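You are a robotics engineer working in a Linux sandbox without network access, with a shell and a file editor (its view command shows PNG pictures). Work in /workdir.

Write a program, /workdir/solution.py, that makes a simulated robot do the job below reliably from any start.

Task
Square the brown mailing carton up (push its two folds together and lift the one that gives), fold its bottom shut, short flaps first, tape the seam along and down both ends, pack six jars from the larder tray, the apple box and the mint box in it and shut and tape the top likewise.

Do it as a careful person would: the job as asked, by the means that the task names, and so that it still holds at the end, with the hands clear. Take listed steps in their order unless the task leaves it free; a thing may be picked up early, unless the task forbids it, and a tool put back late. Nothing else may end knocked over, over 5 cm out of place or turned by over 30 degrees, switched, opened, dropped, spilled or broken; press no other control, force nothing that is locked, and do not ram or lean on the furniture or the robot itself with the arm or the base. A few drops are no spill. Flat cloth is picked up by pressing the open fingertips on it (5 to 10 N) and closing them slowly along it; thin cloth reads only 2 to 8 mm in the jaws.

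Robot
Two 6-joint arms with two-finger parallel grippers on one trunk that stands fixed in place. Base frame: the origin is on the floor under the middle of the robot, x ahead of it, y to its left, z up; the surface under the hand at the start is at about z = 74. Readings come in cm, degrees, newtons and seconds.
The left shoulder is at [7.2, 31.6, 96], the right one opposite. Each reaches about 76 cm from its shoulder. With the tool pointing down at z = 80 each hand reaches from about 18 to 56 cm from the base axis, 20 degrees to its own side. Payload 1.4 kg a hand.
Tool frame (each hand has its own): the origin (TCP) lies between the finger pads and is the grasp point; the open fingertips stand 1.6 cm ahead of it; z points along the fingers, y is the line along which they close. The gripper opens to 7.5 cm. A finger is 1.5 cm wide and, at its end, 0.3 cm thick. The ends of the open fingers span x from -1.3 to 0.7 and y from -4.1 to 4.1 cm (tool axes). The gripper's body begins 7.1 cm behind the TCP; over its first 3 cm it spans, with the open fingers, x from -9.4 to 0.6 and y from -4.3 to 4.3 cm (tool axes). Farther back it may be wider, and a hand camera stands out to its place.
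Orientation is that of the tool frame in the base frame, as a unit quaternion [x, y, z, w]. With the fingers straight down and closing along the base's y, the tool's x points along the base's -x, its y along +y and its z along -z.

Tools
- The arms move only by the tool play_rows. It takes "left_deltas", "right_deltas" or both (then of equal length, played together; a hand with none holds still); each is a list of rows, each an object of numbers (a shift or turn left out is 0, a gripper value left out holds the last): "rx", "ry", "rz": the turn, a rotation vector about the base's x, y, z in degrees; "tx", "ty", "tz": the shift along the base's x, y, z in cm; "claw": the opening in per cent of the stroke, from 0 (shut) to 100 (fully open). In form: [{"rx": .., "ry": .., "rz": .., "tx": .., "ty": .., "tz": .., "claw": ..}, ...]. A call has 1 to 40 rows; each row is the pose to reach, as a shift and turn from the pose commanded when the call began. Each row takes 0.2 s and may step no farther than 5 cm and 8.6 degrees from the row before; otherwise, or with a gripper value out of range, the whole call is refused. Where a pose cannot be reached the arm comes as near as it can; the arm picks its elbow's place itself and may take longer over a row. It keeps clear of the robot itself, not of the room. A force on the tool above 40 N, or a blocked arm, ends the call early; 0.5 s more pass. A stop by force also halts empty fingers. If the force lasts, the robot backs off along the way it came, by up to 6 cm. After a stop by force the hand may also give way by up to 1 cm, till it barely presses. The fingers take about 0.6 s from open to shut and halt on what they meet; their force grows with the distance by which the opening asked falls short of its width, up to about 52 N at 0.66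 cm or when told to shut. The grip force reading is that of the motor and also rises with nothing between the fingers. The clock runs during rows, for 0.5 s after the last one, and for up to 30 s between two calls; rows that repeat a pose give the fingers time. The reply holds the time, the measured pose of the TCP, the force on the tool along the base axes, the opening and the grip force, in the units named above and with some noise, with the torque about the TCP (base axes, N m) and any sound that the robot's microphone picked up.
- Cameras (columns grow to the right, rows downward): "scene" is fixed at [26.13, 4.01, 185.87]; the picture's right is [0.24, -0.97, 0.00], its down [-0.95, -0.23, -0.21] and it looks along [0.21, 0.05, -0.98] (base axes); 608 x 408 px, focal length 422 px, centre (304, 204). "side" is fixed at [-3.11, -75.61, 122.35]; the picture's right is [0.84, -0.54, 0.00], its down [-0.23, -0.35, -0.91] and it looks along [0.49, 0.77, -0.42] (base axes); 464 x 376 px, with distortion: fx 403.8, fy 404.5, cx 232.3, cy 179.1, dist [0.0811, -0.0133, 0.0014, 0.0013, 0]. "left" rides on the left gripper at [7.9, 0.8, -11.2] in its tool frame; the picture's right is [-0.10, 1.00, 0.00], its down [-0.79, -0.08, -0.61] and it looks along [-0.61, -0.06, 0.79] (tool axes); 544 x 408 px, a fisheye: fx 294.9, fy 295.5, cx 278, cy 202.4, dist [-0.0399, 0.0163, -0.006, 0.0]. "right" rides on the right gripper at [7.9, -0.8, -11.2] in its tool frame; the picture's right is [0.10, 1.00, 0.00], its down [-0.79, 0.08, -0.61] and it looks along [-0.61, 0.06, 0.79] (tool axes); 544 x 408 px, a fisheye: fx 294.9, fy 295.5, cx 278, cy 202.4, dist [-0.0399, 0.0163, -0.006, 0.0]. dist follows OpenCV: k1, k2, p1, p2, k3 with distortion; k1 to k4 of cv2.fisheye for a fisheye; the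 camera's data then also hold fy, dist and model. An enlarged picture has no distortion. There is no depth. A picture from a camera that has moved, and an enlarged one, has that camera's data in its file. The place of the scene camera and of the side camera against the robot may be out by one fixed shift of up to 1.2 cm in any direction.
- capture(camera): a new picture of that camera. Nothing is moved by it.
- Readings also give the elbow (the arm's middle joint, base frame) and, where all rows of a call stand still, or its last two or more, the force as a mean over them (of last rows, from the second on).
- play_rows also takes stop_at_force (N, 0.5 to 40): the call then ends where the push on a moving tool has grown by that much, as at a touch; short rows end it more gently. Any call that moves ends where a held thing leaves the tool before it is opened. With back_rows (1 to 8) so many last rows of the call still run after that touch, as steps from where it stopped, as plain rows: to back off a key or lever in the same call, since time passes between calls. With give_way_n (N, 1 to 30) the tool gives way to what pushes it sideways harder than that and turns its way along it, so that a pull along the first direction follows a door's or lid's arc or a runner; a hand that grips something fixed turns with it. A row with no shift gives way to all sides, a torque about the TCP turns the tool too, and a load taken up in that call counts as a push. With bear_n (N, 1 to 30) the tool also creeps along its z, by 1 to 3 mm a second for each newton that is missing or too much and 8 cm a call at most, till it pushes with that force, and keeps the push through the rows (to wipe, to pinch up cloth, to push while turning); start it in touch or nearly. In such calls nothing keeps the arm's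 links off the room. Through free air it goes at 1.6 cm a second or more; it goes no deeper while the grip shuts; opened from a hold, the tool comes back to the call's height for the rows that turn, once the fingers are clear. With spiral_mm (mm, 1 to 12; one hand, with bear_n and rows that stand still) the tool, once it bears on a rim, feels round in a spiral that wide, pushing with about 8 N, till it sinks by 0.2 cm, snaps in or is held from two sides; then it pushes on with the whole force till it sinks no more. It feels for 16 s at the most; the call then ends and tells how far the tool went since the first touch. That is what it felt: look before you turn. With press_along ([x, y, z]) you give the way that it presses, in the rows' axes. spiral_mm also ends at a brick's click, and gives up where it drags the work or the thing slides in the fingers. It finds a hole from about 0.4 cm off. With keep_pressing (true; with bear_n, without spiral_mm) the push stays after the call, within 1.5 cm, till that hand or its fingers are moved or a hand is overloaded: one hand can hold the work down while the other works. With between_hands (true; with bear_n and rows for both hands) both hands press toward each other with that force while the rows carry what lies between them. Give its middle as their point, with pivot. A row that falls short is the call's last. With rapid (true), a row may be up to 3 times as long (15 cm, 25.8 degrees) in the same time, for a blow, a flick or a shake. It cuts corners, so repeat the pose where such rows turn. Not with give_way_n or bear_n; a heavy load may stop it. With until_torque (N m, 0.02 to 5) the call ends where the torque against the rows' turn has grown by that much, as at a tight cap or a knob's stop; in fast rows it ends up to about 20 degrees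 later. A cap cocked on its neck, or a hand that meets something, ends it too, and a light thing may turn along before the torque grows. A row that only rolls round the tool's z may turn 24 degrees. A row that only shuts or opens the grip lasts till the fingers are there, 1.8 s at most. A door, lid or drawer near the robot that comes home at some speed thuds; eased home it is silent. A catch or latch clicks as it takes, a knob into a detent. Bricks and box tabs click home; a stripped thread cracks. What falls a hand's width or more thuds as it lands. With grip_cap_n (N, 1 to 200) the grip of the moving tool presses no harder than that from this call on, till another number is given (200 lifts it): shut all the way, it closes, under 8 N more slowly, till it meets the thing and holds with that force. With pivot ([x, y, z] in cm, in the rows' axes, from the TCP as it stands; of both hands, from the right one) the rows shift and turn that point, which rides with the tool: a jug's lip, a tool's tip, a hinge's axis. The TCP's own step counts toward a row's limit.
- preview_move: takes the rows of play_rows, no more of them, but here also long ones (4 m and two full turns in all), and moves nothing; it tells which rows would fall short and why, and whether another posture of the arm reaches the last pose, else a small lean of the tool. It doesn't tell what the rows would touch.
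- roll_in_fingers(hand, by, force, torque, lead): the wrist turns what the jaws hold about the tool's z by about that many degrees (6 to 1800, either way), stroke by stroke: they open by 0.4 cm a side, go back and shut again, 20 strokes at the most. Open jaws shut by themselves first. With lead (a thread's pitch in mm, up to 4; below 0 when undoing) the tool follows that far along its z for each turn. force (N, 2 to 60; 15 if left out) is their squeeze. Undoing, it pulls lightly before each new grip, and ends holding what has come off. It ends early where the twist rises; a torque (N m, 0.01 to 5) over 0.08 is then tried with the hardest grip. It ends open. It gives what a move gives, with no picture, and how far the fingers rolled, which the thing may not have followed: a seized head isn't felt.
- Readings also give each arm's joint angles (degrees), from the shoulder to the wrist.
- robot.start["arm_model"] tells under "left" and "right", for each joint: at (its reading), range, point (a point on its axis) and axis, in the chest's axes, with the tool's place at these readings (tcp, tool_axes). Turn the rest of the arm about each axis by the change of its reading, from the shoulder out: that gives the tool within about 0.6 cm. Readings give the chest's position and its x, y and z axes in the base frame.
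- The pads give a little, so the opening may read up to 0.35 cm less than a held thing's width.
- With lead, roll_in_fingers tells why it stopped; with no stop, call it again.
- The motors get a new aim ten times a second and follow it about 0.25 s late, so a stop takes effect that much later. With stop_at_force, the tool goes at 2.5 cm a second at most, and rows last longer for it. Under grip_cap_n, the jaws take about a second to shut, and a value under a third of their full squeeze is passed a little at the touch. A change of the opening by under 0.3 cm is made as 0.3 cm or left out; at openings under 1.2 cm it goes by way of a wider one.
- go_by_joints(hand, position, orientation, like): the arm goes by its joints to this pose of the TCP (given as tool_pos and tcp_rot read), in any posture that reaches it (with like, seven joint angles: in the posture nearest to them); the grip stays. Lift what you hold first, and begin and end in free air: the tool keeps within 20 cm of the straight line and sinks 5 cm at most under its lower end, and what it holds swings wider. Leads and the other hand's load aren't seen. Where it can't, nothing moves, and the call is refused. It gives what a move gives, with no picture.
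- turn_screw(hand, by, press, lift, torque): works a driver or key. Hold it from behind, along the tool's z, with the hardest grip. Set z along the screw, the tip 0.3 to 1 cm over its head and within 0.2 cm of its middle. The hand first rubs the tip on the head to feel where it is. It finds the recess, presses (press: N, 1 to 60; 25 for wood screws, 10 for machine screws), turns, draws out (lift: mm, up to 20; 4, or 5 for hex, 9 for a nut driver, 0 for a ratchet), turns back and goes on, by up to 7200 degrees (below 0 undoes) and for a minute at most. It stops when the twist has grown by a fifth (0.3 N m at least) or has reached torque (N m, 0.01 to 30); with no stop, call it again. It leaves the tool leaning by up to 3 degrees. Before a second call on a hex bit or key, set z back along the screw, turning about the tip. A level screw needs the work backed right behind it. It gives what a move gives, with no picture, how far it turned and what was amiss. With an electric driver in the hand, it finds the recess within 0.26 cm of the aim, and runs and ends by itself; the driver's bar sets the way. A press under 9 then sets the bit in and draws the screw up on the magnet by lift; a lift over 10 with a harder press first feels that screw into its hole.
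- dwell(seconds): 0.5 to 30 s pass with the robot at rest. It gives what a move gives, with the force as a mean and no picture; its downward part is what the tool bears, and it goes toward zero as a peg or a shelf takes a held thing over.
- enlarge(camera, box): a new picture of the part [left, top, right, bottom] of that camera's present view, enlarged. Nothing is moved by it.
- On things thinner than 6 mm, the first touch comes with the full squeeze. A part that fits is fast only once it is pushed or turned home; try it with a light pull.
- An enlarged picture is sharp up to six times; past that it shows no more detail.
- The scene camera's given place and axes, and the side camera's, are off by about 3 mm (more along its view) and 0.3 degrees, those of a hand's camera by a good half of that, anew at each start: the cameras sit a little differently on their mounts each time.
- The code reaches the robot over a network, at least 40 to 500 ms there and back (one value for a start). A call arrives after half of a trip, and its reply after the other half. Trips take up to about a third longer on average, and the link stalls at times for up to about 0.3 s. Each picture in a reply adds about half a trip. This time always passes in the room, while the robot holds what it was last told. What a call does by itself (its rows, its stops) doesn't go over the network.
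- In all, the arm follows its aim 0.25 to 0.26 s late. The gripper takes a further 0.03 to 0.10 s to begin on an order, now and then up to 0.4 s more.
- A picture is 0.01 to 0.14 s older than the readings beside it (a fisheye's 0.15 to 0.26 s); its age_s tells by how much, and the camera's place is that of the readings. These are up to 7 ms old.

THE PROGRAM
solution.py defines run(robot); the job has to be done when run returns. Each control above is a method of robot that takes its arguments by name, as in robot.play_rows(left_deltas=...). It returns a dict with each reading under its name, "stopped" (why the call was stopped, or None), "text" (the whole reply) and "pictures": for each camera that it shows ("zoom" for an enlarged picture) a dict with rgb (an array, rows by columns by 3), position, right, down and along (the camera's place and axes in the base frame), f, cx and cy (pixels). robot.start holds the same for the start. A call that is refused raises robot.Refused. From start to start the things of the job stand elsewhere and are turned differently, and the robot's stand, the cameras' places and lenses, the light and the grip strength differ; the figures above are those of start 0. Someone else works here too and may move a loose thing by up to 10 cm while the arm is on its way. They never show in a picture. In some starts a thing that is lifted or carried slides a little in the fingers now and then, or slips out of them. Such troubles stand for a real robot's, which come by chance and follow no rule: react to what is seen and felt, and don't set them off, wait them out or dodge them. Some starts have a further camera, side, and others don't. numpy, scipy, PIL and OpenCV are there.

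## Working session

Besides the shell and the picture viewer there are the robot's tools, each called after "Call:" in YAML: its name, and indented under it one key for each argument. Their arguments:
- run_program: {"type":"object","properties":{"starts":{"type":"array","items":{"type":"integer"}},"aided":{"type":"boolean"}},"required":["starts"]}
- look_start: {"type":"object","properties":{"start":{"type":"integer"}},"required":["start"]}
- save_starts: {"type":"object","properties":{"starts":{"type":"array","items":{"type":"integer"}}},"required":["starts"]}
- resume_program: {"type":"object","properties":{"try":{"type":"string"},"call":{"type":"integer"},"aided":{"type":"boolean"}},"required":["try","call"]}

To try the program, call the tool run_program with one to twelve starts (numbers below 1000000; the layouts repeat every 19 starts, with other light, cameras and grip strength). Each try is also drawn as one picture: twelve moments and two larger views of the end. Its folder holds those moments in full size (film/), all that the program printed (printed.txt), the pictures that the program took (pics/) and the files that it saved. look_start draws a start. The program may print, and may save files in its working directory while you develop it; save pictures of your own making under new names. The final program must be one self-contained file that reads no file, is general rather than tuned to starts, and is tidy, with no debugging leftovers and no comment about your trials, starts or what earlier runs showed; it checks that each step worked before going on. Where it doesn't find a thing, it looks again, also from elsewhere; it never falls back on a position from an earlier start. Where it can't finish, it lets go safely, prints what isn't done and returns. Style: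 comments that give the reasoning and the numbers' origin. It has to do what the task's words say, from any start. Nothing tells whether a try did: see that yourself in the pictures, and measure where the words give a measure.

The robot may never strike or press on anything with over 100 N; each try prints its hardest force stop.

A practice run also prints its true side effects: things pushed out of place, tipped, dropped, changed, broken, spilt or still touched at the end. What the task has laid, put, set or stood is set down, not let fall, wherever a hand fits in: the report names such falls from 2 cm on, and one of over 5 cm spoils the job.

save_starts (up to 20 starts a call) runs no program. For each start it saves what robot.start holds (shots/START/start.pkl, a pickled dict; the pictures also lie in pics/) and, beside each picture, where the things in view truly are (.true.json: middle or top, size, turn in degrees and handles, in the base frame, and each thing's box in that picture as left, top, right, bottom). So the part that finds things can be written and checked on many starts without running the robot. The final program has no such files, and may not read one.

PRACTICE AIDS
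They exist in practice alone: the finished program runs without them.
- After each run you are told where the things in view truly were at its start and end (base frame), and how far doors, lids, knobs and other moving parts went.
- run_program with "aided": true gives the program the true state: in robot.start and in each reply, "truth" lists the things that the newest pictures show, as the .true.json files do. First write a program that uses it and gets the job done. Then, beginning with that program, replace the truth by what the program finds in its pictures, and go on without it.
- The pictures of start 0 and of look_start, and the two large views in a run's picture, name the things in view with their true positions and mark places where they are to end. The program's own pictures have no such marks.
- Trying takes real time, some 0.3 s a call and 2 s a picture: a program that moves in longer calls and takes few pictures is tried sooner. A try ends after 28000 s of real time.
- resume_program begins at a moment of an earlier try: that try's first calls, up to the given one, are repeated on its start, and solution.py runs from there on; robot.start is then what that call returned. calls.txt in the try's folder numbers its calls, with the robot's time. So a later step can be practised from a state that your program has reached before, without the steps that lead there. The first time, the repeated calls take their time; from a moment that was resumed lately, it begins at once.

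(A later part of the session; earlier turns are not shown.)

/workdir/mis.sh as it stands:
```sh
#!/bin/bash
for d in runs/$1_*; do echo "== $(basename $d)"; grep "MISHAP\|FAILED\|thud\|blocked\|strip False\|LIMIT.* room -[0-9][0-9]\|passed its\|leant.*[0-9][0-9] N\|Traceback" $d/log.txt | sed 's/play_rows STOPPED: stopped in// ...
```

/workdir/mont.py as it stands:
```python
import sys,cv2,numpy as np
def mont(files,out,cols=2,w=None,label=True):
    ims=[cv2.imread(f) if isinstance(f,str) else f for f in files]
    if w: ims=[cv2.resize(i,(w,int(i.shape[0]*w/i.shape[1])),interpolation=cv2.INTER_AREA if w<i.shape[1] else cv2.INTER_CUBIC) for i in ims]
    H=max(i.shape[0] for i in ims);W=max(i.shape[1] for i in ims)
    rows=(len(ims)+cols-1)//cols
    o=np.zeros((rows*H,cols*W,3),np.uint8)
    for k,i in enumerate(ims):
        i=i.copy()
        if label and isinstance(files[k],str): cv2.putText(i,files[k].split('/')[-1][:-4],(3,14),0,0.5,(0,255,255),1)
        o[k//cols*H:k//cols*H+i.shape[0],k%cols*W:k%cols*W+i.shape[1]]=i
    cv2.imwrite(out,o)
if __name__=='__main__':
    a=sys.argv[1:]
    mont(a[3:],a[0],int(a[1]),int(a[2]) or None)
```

```bash
cd /workdir && ls runs/065_start43/find*.png runs/065_start61/find*.png | tail -22 | tr '\n' ' '; ls runs/065_start43/film; python3 mont.py v.png 3 500 runs/065_start42/see401.png runs/065_start61/find235.png runs/065_start61/find182.png runs/065_start43/see457.png runs/065_start43/find576.png $(ls runs/065_start43/film/* | tail -1)
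```

```text
runs/065_start43/find368.png runs/065_start43/find380.png runs/065_start43/find394.png runs/065_start43/find436.png runs/065_start43/find465.png runs/065_start43/find494.png runs/065_start43/find523.png runs/065_start43/find552.png runs/065_start43/find576.png runs/065_start43/find579.png runs/065_start43/find588.png runs/065_start43/find600.png runs/065_start61/find045.png runs/065_start61/find161.png runs/065_start61/find182.png runs/065_start61/find194.png runs/065_start61/find206.png runs/065_start61/find218.png runs/065_start61/find232.png runs/065_start61/find235.png runs/065_start61/find244.png runs/065_start61/find256.png 00_0s.png
01_36s.png
02_84s.png
03_128s.png
04_216s.png
05_308s.png
06_486s.png
07_671s.png
08_833s.png
09_974s.png
10_1150s.png
11_1178s.png
```

View /workdir/v.png

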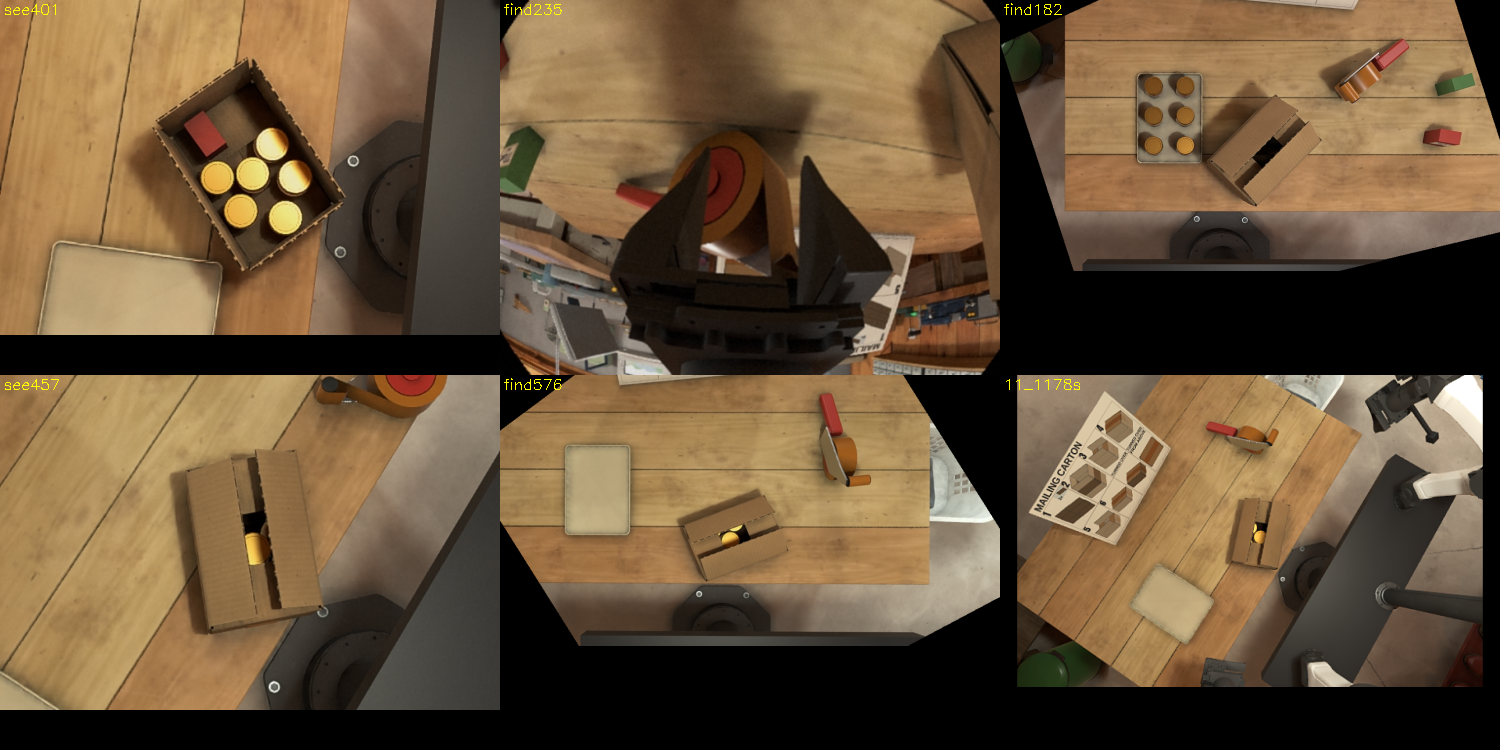

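```bash
cd /workdir
grep CHECKPOINT runs/065_start43/log.txt | tail -2; grep CHECKPOINT runs/065_start61/log.txt | tail -1; grep -n "^HUB\|^ROLLER\|^GUN_\|GUN_SOLIDS =" -A1 src/*.py | cut -c1-220; sed -n 41,60p src/dev.py; sed -n 128,131p src/dev.py; sed -n 1,53p src/c_things.py; sed -n 62,177p src/c_things.py
```

```text
CHECKPOINT 15 call 395 time 775.5
CHECKPOINT 16 call 434 time 860.4
CHECKPOINT 5 call 159 time 296.6
src/c_things.py:6:GUN_Z, HUB, ROLLER, ROLLER_RADIUS = 2.9, vec(5.9, 2.5, 0), vec(16.45, -3.4, 0), 1.2
src/c_things.py-7-
--
src/c_things.py:23:GUN_SOLIDS = [drum(HUB, 3.75, 2.4, 2.5), HANDLE]
src/c_things.py-24-
--
src/g_strip.py:5:GUN_START = (-19, -2, -15)
src/g_strip.py-6-
def truth(name, t=None):
    return [x for x in (t or Rig.truth) if x['name'] == name]
def tshow(tag=''):
    o = []
    for x in Rig.truth:
        n = x['name'].replace('brown mailing carton', 'C')
        if 'now' in x: o.append('%s=%.0f' % (n[2:].replace(' flap','').replace(' bottom','B').replace(' top','T').replace(' wall','W'), x['now']))
        elif n in ('C', 'red tape gun'): o.append('%s %s yaw %.0f tilt %s' % (n, x['centre'], x['yaw'], x.get('tilt')))
    print('[%d] T %s:' % (NCALL[0], tag), '; '.join(sorted(o)))
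def save(name, v):
    cv2.imwrite(name + '.png', cv2.cvtColor(v.rgb if isinstance(v, View) else v, cv2.COLOR_RGB2BGR))
NSNAP = [0]
def snap(rig, p, half=22, cams=('scene', 'side'), tag=''):
    for cam in cams:
        if cam in SIDES: z = rig.look(cam)
        elif cam == 'scene': z = rig.close_up(np.array(p, float), half)
        else:
            v = getattr(rig, 'sideview', None)
            if v is None: continue
            c = v.pixel(p); h = half * v.f[0] / np.linalg.norm(v.pose.p - p)
def tgun():
    t = LAST.get('red tape gun') or dict(centre=[53.1,-31.4,76.9], yaw=15.0)
    return place(t['centre'][0], t['centre'][1], t['yaw'], t['centre'][2]) @ Pose((-2.33, -1.62, 0))
def wrench(arm):


# Jars and boxes have their origin in the middle of their top; the gun has it at the front of its handle, x toward the roller.
JAR_RADIUS, JAR_HEIGHT, LID_HEIGHT, TRAY_FLOOR = 2.5, 6.6, 1.3, 0.4
BOX = vec(5.6, 3.4, 7.2)
GUN_Z, HUB, ROLLER, ROLLER_RADIUS = 2.9, vec(5.9, 2.5, 0), vec(16.45, -3.4, 0), 1.2


def drum(middle, radius, low, high):
    a = np.linspace(0, 2 * np.pi, 28, endpoint=False)
    return np.vstack([np.column_stack([radius * np.cos(a), radius * np.sin(a), np.full_like(a, z)]) for z in (low, high)]) + middle


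def brick(low, high):
    return np.array(list(itertools.product(*(np.linspace(a, b, 3) for a, b in zip(low, high)))))


LID_SOLIDS = [drum((0, 0, 0), JAR_RADIUS - 0.1, -LID_HEIGHT, 0)]
JAR_SOLIDS = [drum((0, 0, 0), JAR_RADIUS - 0.1, -JAR_HEIGHT + 0.2, 0)]
BOX_SOLIDS = [brick(BOX * (-0.5, -0.5, -1), BOX * (0.5, 0.5, 0))]
LABEL_SOLIDS = [brick((-2.3, -1.7, -4.5), (2.3, 1.7, -1.6))]
HANDLE = np.vstack([brick((-13, -1.1, -0.8), (0, 1.1, 0.8)), brick((-13, -0.6, -1.3), (0, 0.6, 1.3))])
GUN_SOLIDS = [drum(HUB, 3.75, 2.4, 2.5), HANDLE]


def tints(view):
    """Red over green and green over blue, as logarithms and counted from the colour that the bench has in this camera."""
    c = blur(log_colours(view.rgb), 0.7)
    return c[..., 0] - c[..., 1] - view.wood[0], c[..., 1] - c[..., 2] - view.wood[1]


def wood_tint(colours):
    c = log_colours(colours).reshape(-1, 3)
    return np.median(c[:, :2] - c[:, 1:], axis=0)


def likeness(view, colour):
    """From 0 to 1. Against the wood, grey reads (-0.2, -0.35), green (-0.5, 0.1), lids and tape (0.2, 0.45),
    and red (0.7, -0.25), or as little as (0.15, -0.3) where it mirrors the lamp."""
    a, b = tints(view)
    margins = {"red": (1.5 * (a - b - 0.35), 1.5 * (a + 0.03)), "green": (1.5 * (-0.25 - a), b + 0.22),
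               "gold": (1.3 * (b - 0.2), 0.3 - a + b)}[colour]
    return np.clip(0.5 + 2.5 * np.minimum(*margins), 0, 1)


def colour_image(view, colours, near):
    """The likeness to any of these colours; with "label" among them, gaps as wide as a label (3.3 cm) are filled in."""
    image = np.max([likeness(view, c) for c in colours if c != "label"], axis=0)
    if "label" in colours:
        image = cv2.morphologyEx(image, cv2.MORPH_CLOSE, disc(min(1.9 * cm_in_pixels(view, near), 40)))
    return image




def outline(view, points, n=48):
    """Evenly spread pixels on the outline of a convex solid, with the outward directions."""
    hull = cv2.convexHull(view.pixel(points).astype(np.float32))[:, 0]
    edges = np.roll(hull, -1, 0) - hull
    lengths = np.linalg.norm(edges, axis=1) + 1e-6
    ends = np.cumsum(lengths)
    along = (np.arange(n) + 0.5) / n * ends[-1]
    k = np.searchsorted(ends, along)
    way = edges[k] / lengths[k, None]
    return hull[k] + way * (along - ends[k] + lengths[k])[:, None], way[:, ::-1] * (1, -1)


def cm_in_pixels(view, point):
    return view.f[0] / ((point - view.pose.p) @ view.pose.R[:, 2] if not view.model else np.linalg.norm(point - view.pose.p))


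def outline_score(view, image, solids, pose, reach):
    """How much more of a colour lies just inside than just outside the solids' outlines (1 at best).
    What is out of the picture counts only a little against it."""
    px, out = (np.vstack(v) for v in zip(*(outline(view, pose(solid)) for solid in solids)))
    steps = reach * cm_in_pixels(view, pose.p) * vec(-1, -0.6, -0.25, 0.25, 0.6, 1)
    at = px + steps[:, None, None] * out
    values = ndimage.map_coordinates(image, [at[..., 1], at[..., 0]], order=1, cval=np.nan)
    found = values[:3].mean(0) - values[3:].mean(0)
    return np.nansum(found) / (0.3 * len(found) + 0.7 * np.isfinite(found).sum())


def nudged(pose, v):
    """The pose moved over the bench by v[:2] and turned by v[2] tenths of a radian."""
    return pose.shifted(vec(v[0], v[1], 0)).turned(EZ, 5.73 * v[2]) if len(v) > 2 else pose.shifted(vec(*v, 0))


def climb(score, pose, step, freedoms=3):
    """The best pose near this one, and its score."""
    first = np.vstack([np.zeros(freedoms), step * np.eye(freedoms)])
    best = optimize.minimize(lambda v: -score(nudged(pose, v)), first[0], method="Nelder-Mead",
                             options=dict(initial_simplex=first, xatol=0.04 * step, fatol=1e-3))
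    return nudged(pose, best.x), -best.fun


def blobs(view, image, z, middle, half, radius):
    """Places at a height where a colour fills a disc of this radius, the fullest first."""
    res = 0.25
    pts = grid(Pose((*middle[:2], z)), (-half, half), (-half, half), res)
    ahead = (pts - view.pose.p) @ view.pose.R[:, 2] > 1
    flat = pick(image, view.pixel(pts)) * ahead
    kernel = disc(radius / res).astype(np.float32)
    filled = blur(cv2.filter2D(flat, -1, kernel / kernel.sum()), 3)
    found = []
    while filled.max() > 0.45 and len(found) < 24:
        k = np.unravel_index(filled.argmax(), filled.shape)
        found.append(pts[k])
        filled[np.linalg.norm(pts - pts[k], axis=-1) < max(2 * radius, 3.5)] = 0
    return found


class Rest:
    """One way in which a thing can rest, by its axes and the height of its middle, and what it then looks like.

    parts are (weight, colours, solids); the first one's colours fill a disc of the given radius round the point blob.
    It looks the same after a turn by period degrees (0 if it is round), and is believed from the score least on.
    """

    def __init__(self, R, middle, height, parts, blob, radius, period, least):
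        self.pose, self.middle, self.parts, self.blob = tip_at(height * EZ, R, middle), middle, parts, vec(*blob)
        self.radius, self.period, self.least = radius, period, least

    def guesses(self, point, eye):
        if not self.period:
            return [tip_at(point, self.pose.R, self.blob)]
        # A blob may also be of a side, which shows nearer to the camera.
        away = unit(vec(*(point - eye)[:2], 0)) * self.pose(self.blob)[2]
        return [tip_at(point + d * away, rot(EZ, yaw) @ self.pose.R, self.blob) for d in (0, 0.2, 0.4) for yaw in range(0, self.period, 8)]

    def sightings(self, view, near, half, floor=TABLE, others=(), last=()):
        """(score, pose) wherever a view shows such a thing within half cm of a place, other things aside; the best first.
        At a pose where it was last seen, less of it has to show."""
        shown = ~silhouette(view, np.vstack([np.zeros((0, 4))] + [t.shape() for t in others]), 0.4)
        images = [colour_image(view, colours, near) * shown for _, colours, _ in self.parts]

        def score(reach, pose):
            return sum(w * outline_score(view, image, solids, pose, reach) for (w, _, solids), image in zip(self.parts, images))

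        wide, fine, freedoms = functools.partial(score, 1.0), functools.partial(score, 0.35), 3 if self.period else 2
        guesses = [g for point in blobs(view, images[0], floor + self.pose(self.blob)[2], near, half, self.radius)
                   for g in sorted(self.guesses(point, view.pose.p), key=wide)[-3:]]
        fits, kept = [climb(fine, climb(wide, g, 0.7, freedoms)[0], 0.25, freedoms)[::-1] for g in [*guesses, *last]], []
        for found, pose in sorted(fits, key=lambda f: -f[0]):
            least = self.least * (0.7 if any(change(pose, p) < 2 for p in last) else 1)
            if found > least and all(np.linalg.norm(pose(self.middle) - p(self.middle)) > 3 for _, p in kept):
                kept.append((found, pose))
        return kept


def gun_sits_right(view, gun):
    """Whether the dark ring round the held gun's hub shows where it should; half a centimetre there is one at the roller."""
    dark = np.minimum(cv2.morphologyEx(blur(log_colours(view.rgb.max(-1)), 1.0), cv2.MORPH_BLACKHAT, disc(7)), 0.8)
    circle, shift = ring(vec(5.8, 2.75, 2.17), 3.85, 72, 0)[:, :3], np.zeros(3)
    for half, pitch, soft in ((1.2, 0.15, 4), (0.2, 0.04, 1)):
        shifts = shift + lattice(-half * np.ones(3), half * np.ones(3), pitch)[:, :3]
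        scores = pick(blur(dark, soft), view.pixel(gun(circle + shifts[:, None]))).mean(1)
        shift = shifts[scores.argmax()]
    Bench.note(None, "hub", shift, float(scores.max()))
    return scores.max() > 0.28 and np.linalg.norm(shift) < 0.5


def find_bench_edges(bench):
    """The x of the bench's front edge and the y of its right end: the floor is greyer than the wood."""
    wood = tints(bench)[1] > -0.14
    edges = []
    for axis, band in ((0, np.abs(bench.points[..., 1]) < 45), (1, np.abs(bench.points[..., 0] - 55) < 14)):
        votes = np.where(band & bench.seen, np.where(wood, 1.0, -1.0), 0.0).sum(1 - axis)
        edges.append(np.take(bench.points, np.argmax(np.cumsum(votes)), axis)[0, axis])
    return edges
```

```bash
cd /workdir; wc -l src/*; cat build.sh; cat exp/all.py; cat src/h_bench.py
```

```text
   320 src/a_base.py
   286 src/b_robot.py
   112 src/c_see.py
   177 src/c_things.py
   115 src/d_calib.py
   272 src/dev.py
   320 src/e_world.py
   128 src/e_xfit.py
    73 src/f_plan.py
   100 src/g_strip.py
   287 src/h_bench.py
   591 src/i_job.py
  2781 total
#!/bin/bash
# build.sh exp/file.py : dev build
cd /workdir; cat src/[a-z]_*.py src/dev.py $1 > solution.py; python3 -m py_compile solution.py
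def run(robot):
    resume(robot,99)


# ------------------------------------------------------------ handling things

PARK = {s: Pose((14, 56 * hand_sign(s), 98), down(60 * hand_sign(s))) for s in SIDES}
READY = {s: Pose((27, 42 * hand_sign(s), 100), down(20 * hand_sign(s), 15)) for s in SIDES}
BOXES = {"apple box": "red", "mint box": "green"}


class Bench:
    """What stands on the bench, and the handling of single things."""

    def __init__(self, robot):
        self.rig = Rig(robot)
        self.things = self.rig.obstacles
        self.in_hand = {}

    @property
    def carton(self):
        return self.things["carton"]

    def loose(self, kind=Thing):
        return [t for t in self.things.values() if isinstance(t, kind)]

    # ---- looking

    def map(self):
        bench = map_bench(self.rig)
        middle = bench.seen & (np.abs(bench.points[..., 1]) < 45) & (np.abs(bench.points[..., 0] - 55) < 20)
        bench.wood = self.rig.wood["scene"] = wood_tint(bench.rgb[middle])
        return bench

    def survey(self):
        rig = self.rig
        rig.move(**PARK, step=4.5, turn=8.2)
        bench = self.map()
        inside = np.abs(find_flat_carton(bench).inv()(bench.points))
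        calibrate(rig, bench, bench.seen & ((inside[..., 0] > FLAT_WIDE / 2 + 3) | (inside[..., 1] > FLAT_LONG / 2 + 3)))
        self.corner = vec(*find_bench_edges(bench))
        # The instruction card stands at the back of the bench, 52 cm or more behind its edge.
        self.things["card"] = Block(Pose((self.corner[0] + 57, 0, TABLE)), (10, 200, 70))
        rig.move(**PARK, step=4.5, turn=8.2)
        self.take_stock(self.map())

    def support(self, points):
        """How far these points are inside the bench's front edge and right end."""
        return np.min(np.atleast_2d(points)[:, :2] - self.corner)

    def on_bench(self, point):
        """The things of the job stand within 50 cm of the bench's edge and 112 cm of its right end."""
        return self.support(point) > 0 and np.all(point[:2] < self.corner + (50, 112))

    def take_stock(self, bench):
        """Finds the things of the job on a map of the bench."""
        def find(things, floor=TABLE, others=()):
            fits = things[0].rests[0].sightings(bench, vec(*self.corner + (25, 56), TABLE), 56, floor, others)
            poses = [pose for _, pose in fits if self.on_bench(pose.p)]
            if len(poses) < len(things):
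                raise Failed("cannot find the " + things[-1].name)
            for thing, pose in zip(things, poses):
                self.things[thing.name], thing.pose = thing, pose
            return things

        self.things["carton"] = tube(find_flat_carton(bench), FLAT)
        gun = find([Gun("tape gun")])
        places_ = [jar.centre for jar in find([Jar("jar %d" % k) for k in range(1, 7)], TABLE + TRAY_FLOOR, gun)]
        low, high = np.min(places_, 0)[:2], np.max(places_, 0)[:2]
        self.things["tray"] = Block(Pose((*(low + high) / 2, TABLE + 0.7)), (*high - low + 10, 1.4))
        for name, colour in BOXES.items():
            find([Box(name, colour)], TABLE, gun)

    def in_carton(self, point):
        carton = self.carton
        inside = np.all(np.abs(carton.pose.inv()(point)[:2]) < (HALF_LONG, HALF_WIDE))
        return inside and carton.height == ON_BOTTOM and not carton.lying

    def in_tray(self, point):
        """How far a point is inside the tray's rim."""
        tray = self.things["tray"]
        return np.min((tray.half - np.abs(tray.pose.inv()(point)))[:2])

    def floor_under(self, point):
        return TABLE + (FLOOR if self.in_carton(point) else TRAY_FLOOR * (self.in_tray(point) > 0))

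    def search(self, thing, view, near, half):
        """Where a view shows a thing within half cm of a place, not counting the others: None if it doesn't."""
        others = [t for t in self.loose() if t is not thing]
        hidden = [t for t in others if thing.fallen or not isinstance(t, type(thing))]
        floor, fits = self.floor_under(near), []
        for rest in thing.rests if thing.fallen else [thing.rest]:
            for score, pose in rest.sightings(view, near, half, floor, hidden, [thing.pose] * (not thing.fallen)):
                centre = pose(thing.middle)
                if self.support(centre) > 0 and all(np.linalg.norm(centre - t.centre) > 3 for t in others):
                    # Of the poses that look the same, the one nearest to the last; and on the surface that is there.
                    turn = rotvec(thing.pose.R @ pose.R.T)[2] * (rest is thing.rest)
                    pose = pose.turned(EZ, rest.period * round(turn / rest.period) if rest.period else turn, centre)
                    sight = centre - view.pose.p
                    fits.append((score, pose.shifted(sight / sight[2] * (self.floor_under(centre) - floor))))
        self.note("fits", thing.name, [(round(float(s), 2), p(thing.middle).round(1).tolist()) for s, p in fits[:6]])
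        return max(fits, key=lambda f: f[0] if thing.fallen else -change(f[1], thing.pose), default=(0, None))[1]

    def clear_view(self, poses):
        for side, arm in self.rig.arms.items():
            if not arm.push.any():
                self.rig.travel(side, poses[side])

    def refind(self, thing, side=None):
        """Looks where a thing is now, and tells how far it has moved: from the hand over it, else from above with the
        hands out of the way, and at last all over the bench, in whatever way it may lie."""
        rig = self.rig
        found = self.search(thing, rig.look(side), thing.centre, 7) if side else None
        if found is None and not thing.fallen:
            self.clear_view(READY)
            found = self.search(thing, rig.close_up(thing.centre, 26), thing.centre, 20)
        if found is None:
            thing.fallen = True
            self.clear_view(PARK)
            found = self.search(thing, self.map(), vec(*self.corner + (25, 56), TABLE), 56)
        if found is None:
            raise Failed("cannot find the " + thing.name)
        moved, thing.pose = change(thing.pose, found), found
        return moved

    # ---- room

    def margins(self, work, ignore=()):
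        """One by one: the support, the room to the joint limits (4 degrees count as 1 cm), and the distance to other things."""
        if len(work.feet):
            yield self.support(work.feet)
        for side, pose, _ in work.holds:
            yield self.rig.arms[side].room(pose) / 4
        others = [thing for name, thing in self.things.items() if name not in ignore]
        for balls in itertools.chain(work.shapes, (arm_and_hand(*hold) for hold in work.holds)):
            yield min(thing.distance(balls) for thing in others)

    def opening(self, thing, grip, pose):
        """The claw for going round a thing; there is little room in the carton."""
        return claw_for(thing.jaws(grip) + (1.2 if self.in_carton(pose(thing.middle)) else 3))

    def reach(self, side, thing, grip, pose=None):
        """The margins for taking a thing by a grip, or for setting it down so at another place."""
        pose = pose or thing.pose
        hold, claw = pose @ grip, self.opening(thing, grip, pose)
        hand = placed(hold, hand_shape(round(STROKE * claw / 100, 1)))
        yield 5 * (np.min(hand[:, 2] - hand[:, 3]) - TABLE)       # half a centimetre over the bench is ample
        yield from self.margins(Work([(side, hold.shifted(rise * EZ), claw) for rise in (0, thing.lift)], [], []), (thing.name, "tray", "bench"))

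    def handiest(self, side, thing, grips, pose=None):
        """The first of these grips that is handy, or else the best one; and its margin."""
        return best(grips, lambda g: self.reach(side, thing, g, pose), 1.0)

    def free_places(self, thing, rests, count=40):
        """Poses in which a thing would have room on the bench or on the tray, the nearest first."""
        others = [t for name, t in self.things.items() if name not in (thing.name, "tray", "bench")]
        radius = np.linalg.norm(thing.balls[:, :3] - thing.middle, axis=1).max()
        near = Pose((min(thing.centre[0], 42), thing.centre[1], TABLE))
        points = (p.p for p in places(np.arange(20, 61, 3), np.arange(-60, 61, 3), [0], near))
        points = (p for p in points if self.support(p) > 5 and abs(self.in_tray(p)) > 3.2 and not self.in_carton(p)
                  and min(t.distance(np.array([[*p + 3 * EZ, min(radius, 6)]])) for t in others) > 1.5)
        for point in itertools.islice(points, count):
            for rest, yaw in itertools.product(rests, range(0, 360, 30)):
                pose = place(*point[:2], yaw, self.floor_under(point)) @ rest.pose
                if min(t.distance(thing.shape(pose)) for t in others) > 1.5:
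                    yield pose

    # ---- taking and putting

    def take(self, side, thing, grips):
        """Lifts a thing by the first grip that is handy, and tells which that was; None if there is none."""
        rig, arm, misses = self.rig, self.rig.arms[side], 0
        for _ in range(6):
            rest, (grip, margin) = thing.rest, self.handiest(side, thing, grips)
            if margin < 0.4:
                return None
            claw, above = self.opening(thing, grip, thing.pose), (thing.pose @ grip).shifted(HOVER * EZ)
            rig.travel(side, above, claw)
            if self.refind(thing, side) > 1.2:
                if thing.rest is not rest:
                    return None
                continue
            hold = thing.pose @ grip
            rig.travel(side, above, claw)
            rig.move(**{side: hold.shifted(3.5 * EZ)}, step=2)
            if not rig.move(**{side: hold}, step=1, hold=1, stop_at_force=18):
                rig.move(**{side: hold}, claw=0, hold=2, grip_cap_n=thing.squeeze)
                if abs(arm.gap - thing.jaws(grip)) < 0.6:
                    thing.home, thing.fallen = thing.home or thing.pose, False
                    self.in_hand[side] = self.things.pop(thing.name), grip
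                    arm.carry(thing.carried(grip), grip.inv()(thing.middle), thing.weight, arm.gap)
                    rig.move(**{side: hold.shifted(thing.lift * EZ)}, step=2)
                    return grip
            rig.move(**{side: arm.aim}, claw=claw, hold=1, grip_cap_n=200)
            rig.move(**{side: hold.shifted(HOVER * EZ)}, step=2)
            thing.fallen, misses = True, misses + 1
            if misses == 2:
                break
        raise Failed("cannot get hold of the " + thing.name)

    def lower(self, side, hold):
        """Sinks a held thing to just over its place; tells whether it got there, or nearly so if it hangs lower than it did."""
        touched = self.rig.move(**{side: hold.shifted(0.8 * EZ)}, step=1.5, stop_at_force=14)
        return not touched or self.rig.arms[side].at.p[2] - hold.p[2] < self.in_hand[side][0].lift / 4

    def let_go(self, side, pose, opening=2.0):
        """Stands the held thing down from just over its place, opens the fingers and lifts them off it."""
        rig, arm = self.rig, self.rig.arms[side]
        thing, grip = self.in_hand.pop(side)
        hold = pose @ grip
        arm.carry()
        self.things[thing.name], thing.pose = thing, pose
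        # Heights are known to 0.35 cm; the arm yields by that much at about 6 N.
        hold = Pose((*hold.p[:2], max(hold.p[2] - 0.3, arm.aim.p[2] - (0.2 if arm.adrift else 1.1))), hold.R)
        rig.move(**{side: hold}, step=0.5, hold=1)
        rig.move(**{side: arm.aim}, claw=claw_for(thing.jaws(grip) + opening), hold=2, grip_cap_n=200)
        rig.move(**{side: hold.shifted(3 * EZ)}, step=2)

    def put(self, side, pose):
        thing, grip = self.in_hand[side]
        hold, self.rig.arms[side].held = pose @ grip, thing.carried(grip)
        self.rig.travel(side, hold.shifted(thing.lift * EZ))
        if not self.lower(side, hold):
            raise Failed("something is in the way of the " + thing.name)
        self.let_go(side, pose)
        self.rig.move(**{side: hold.shifted(HOVER * EZ)})

    def shift(self, thing, goals):
        """Moves a thing to one of these poses and tells so; or else to a place where it can be gripped anew to get there."""
        def usable(pose, holds):
            return (h for h in holds if all(m > 0.5 for m in self.reach(h[0], thing, h[1], pose)))

        def best_move(poses):
            return best(((pose, hold) for pose in poses for hold in now), lambda m: itertools.chain(
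                self.reach(m[1][0], thing, m[1][1], m[0]), self.reach(m[1][0], thing, m[1][1])), 1.2)

        holds = [(side, grip) for side in SIDES for grip in thing.grips()]
        now = list(usable(thing.pose, holds))
        move, margin = best_move(goals)
        direct = margin > 0.5
        if now and not direct:
            last = list({h: 0 for goal in goals[::1 + len(goals) // 12] for h in usable(goal, holds)})
            move, margin = best_move(p for p in self.free_places(thing, thing.rests[:2]) if any(usable(p, last)))
        self.note("shift", thing.name, len(now), direct, margin, move and (move[1][0], move[0](thing.middle).round(1), move[0].R[2].round(1)))
        if margin <= 0.5:
            raise Failed("the %s is out of reach" % thing.name)
        pose, (side, grip) = move
        other = SIDES[side == "left"]
        if not self.rig.arms[other].push.any():
            self.rig.travel(other, READY[other])
        if self.take(side, thing, [grip]) is None:
            return False
        self.put(side, pose)
        return direct

    def bring(self, thing, goal):
        if change(thing.pose, goal) > 2 and not any(self.shift(thing, [goal]) for _ in range(4)):
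            raise Failed("the %s cannot be brought to its place" % thing.name)

    def fetch(self, side, thing, grips):
        """Lifts a thing by one of these grips; if it lies on its side or too far off, it is first set down anew."""
        for _ in range(4):
            grip = thing.rest is thing.rests[0] and self.take(side, thing, grips)
            if grip:
                return grip
            goals = (p for p in self.free_places(thing, thing.rests[:1]) if self.handiest(side, thing, grips, p)[1] > 0.9)
            self.shift(thing, list(itertools.islice(goals, 200)))
        raise Failed("the %s is out of reach" % thing.name)

    def withdraw(self, side):
        """Frees a hand and takes it clear. What it still holds is set down; what it has lost is noted as fallen."""
        rig, arm = self.rig, self.rig.arms[side]
        arm.contact = TIP
        if side in self.in_hand and arm.jaws and not arm.lost_load():
            thing, grip = self.in_hand[side]
            thing.pose = arm.at @ grip.inv()
            rig.move(**{side: arm.aim.shifted(2 * EZ)}, push=0, step=1)
            pose, margin = best(self.free_places(thing, thing.rests), lambda p: self.reach(side, thing, grip, p), 1.2)
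            self.put(side, pose if margin > 0.4 else thing.home)
        elif side in self.in_hand:
            thing, grip = self.in_hand.pop(side)
            self.things[thing.name], thing.fallen = thing, True
            thing.pose = place(*(arm.at @ grip.inv()).p[:2], 0) @ thing.rests[0].pose
        pinching = arm.gap > 0.15 and arm.claw < 1
        arm.carry()
        if pinching or arm.adrift or arm.push.any():
            rig.move(**{side: arm.aim}, claw=claw_for(arm.gap + 1.2) if pinching else None, push=0, rows=3, grip_cap_n=200)
            rig.move(**{side: eased(side, arm.aim.shifted(2.5 * EZ), room=2)}, step=1)
        rig.travel(side, READY[side])
```

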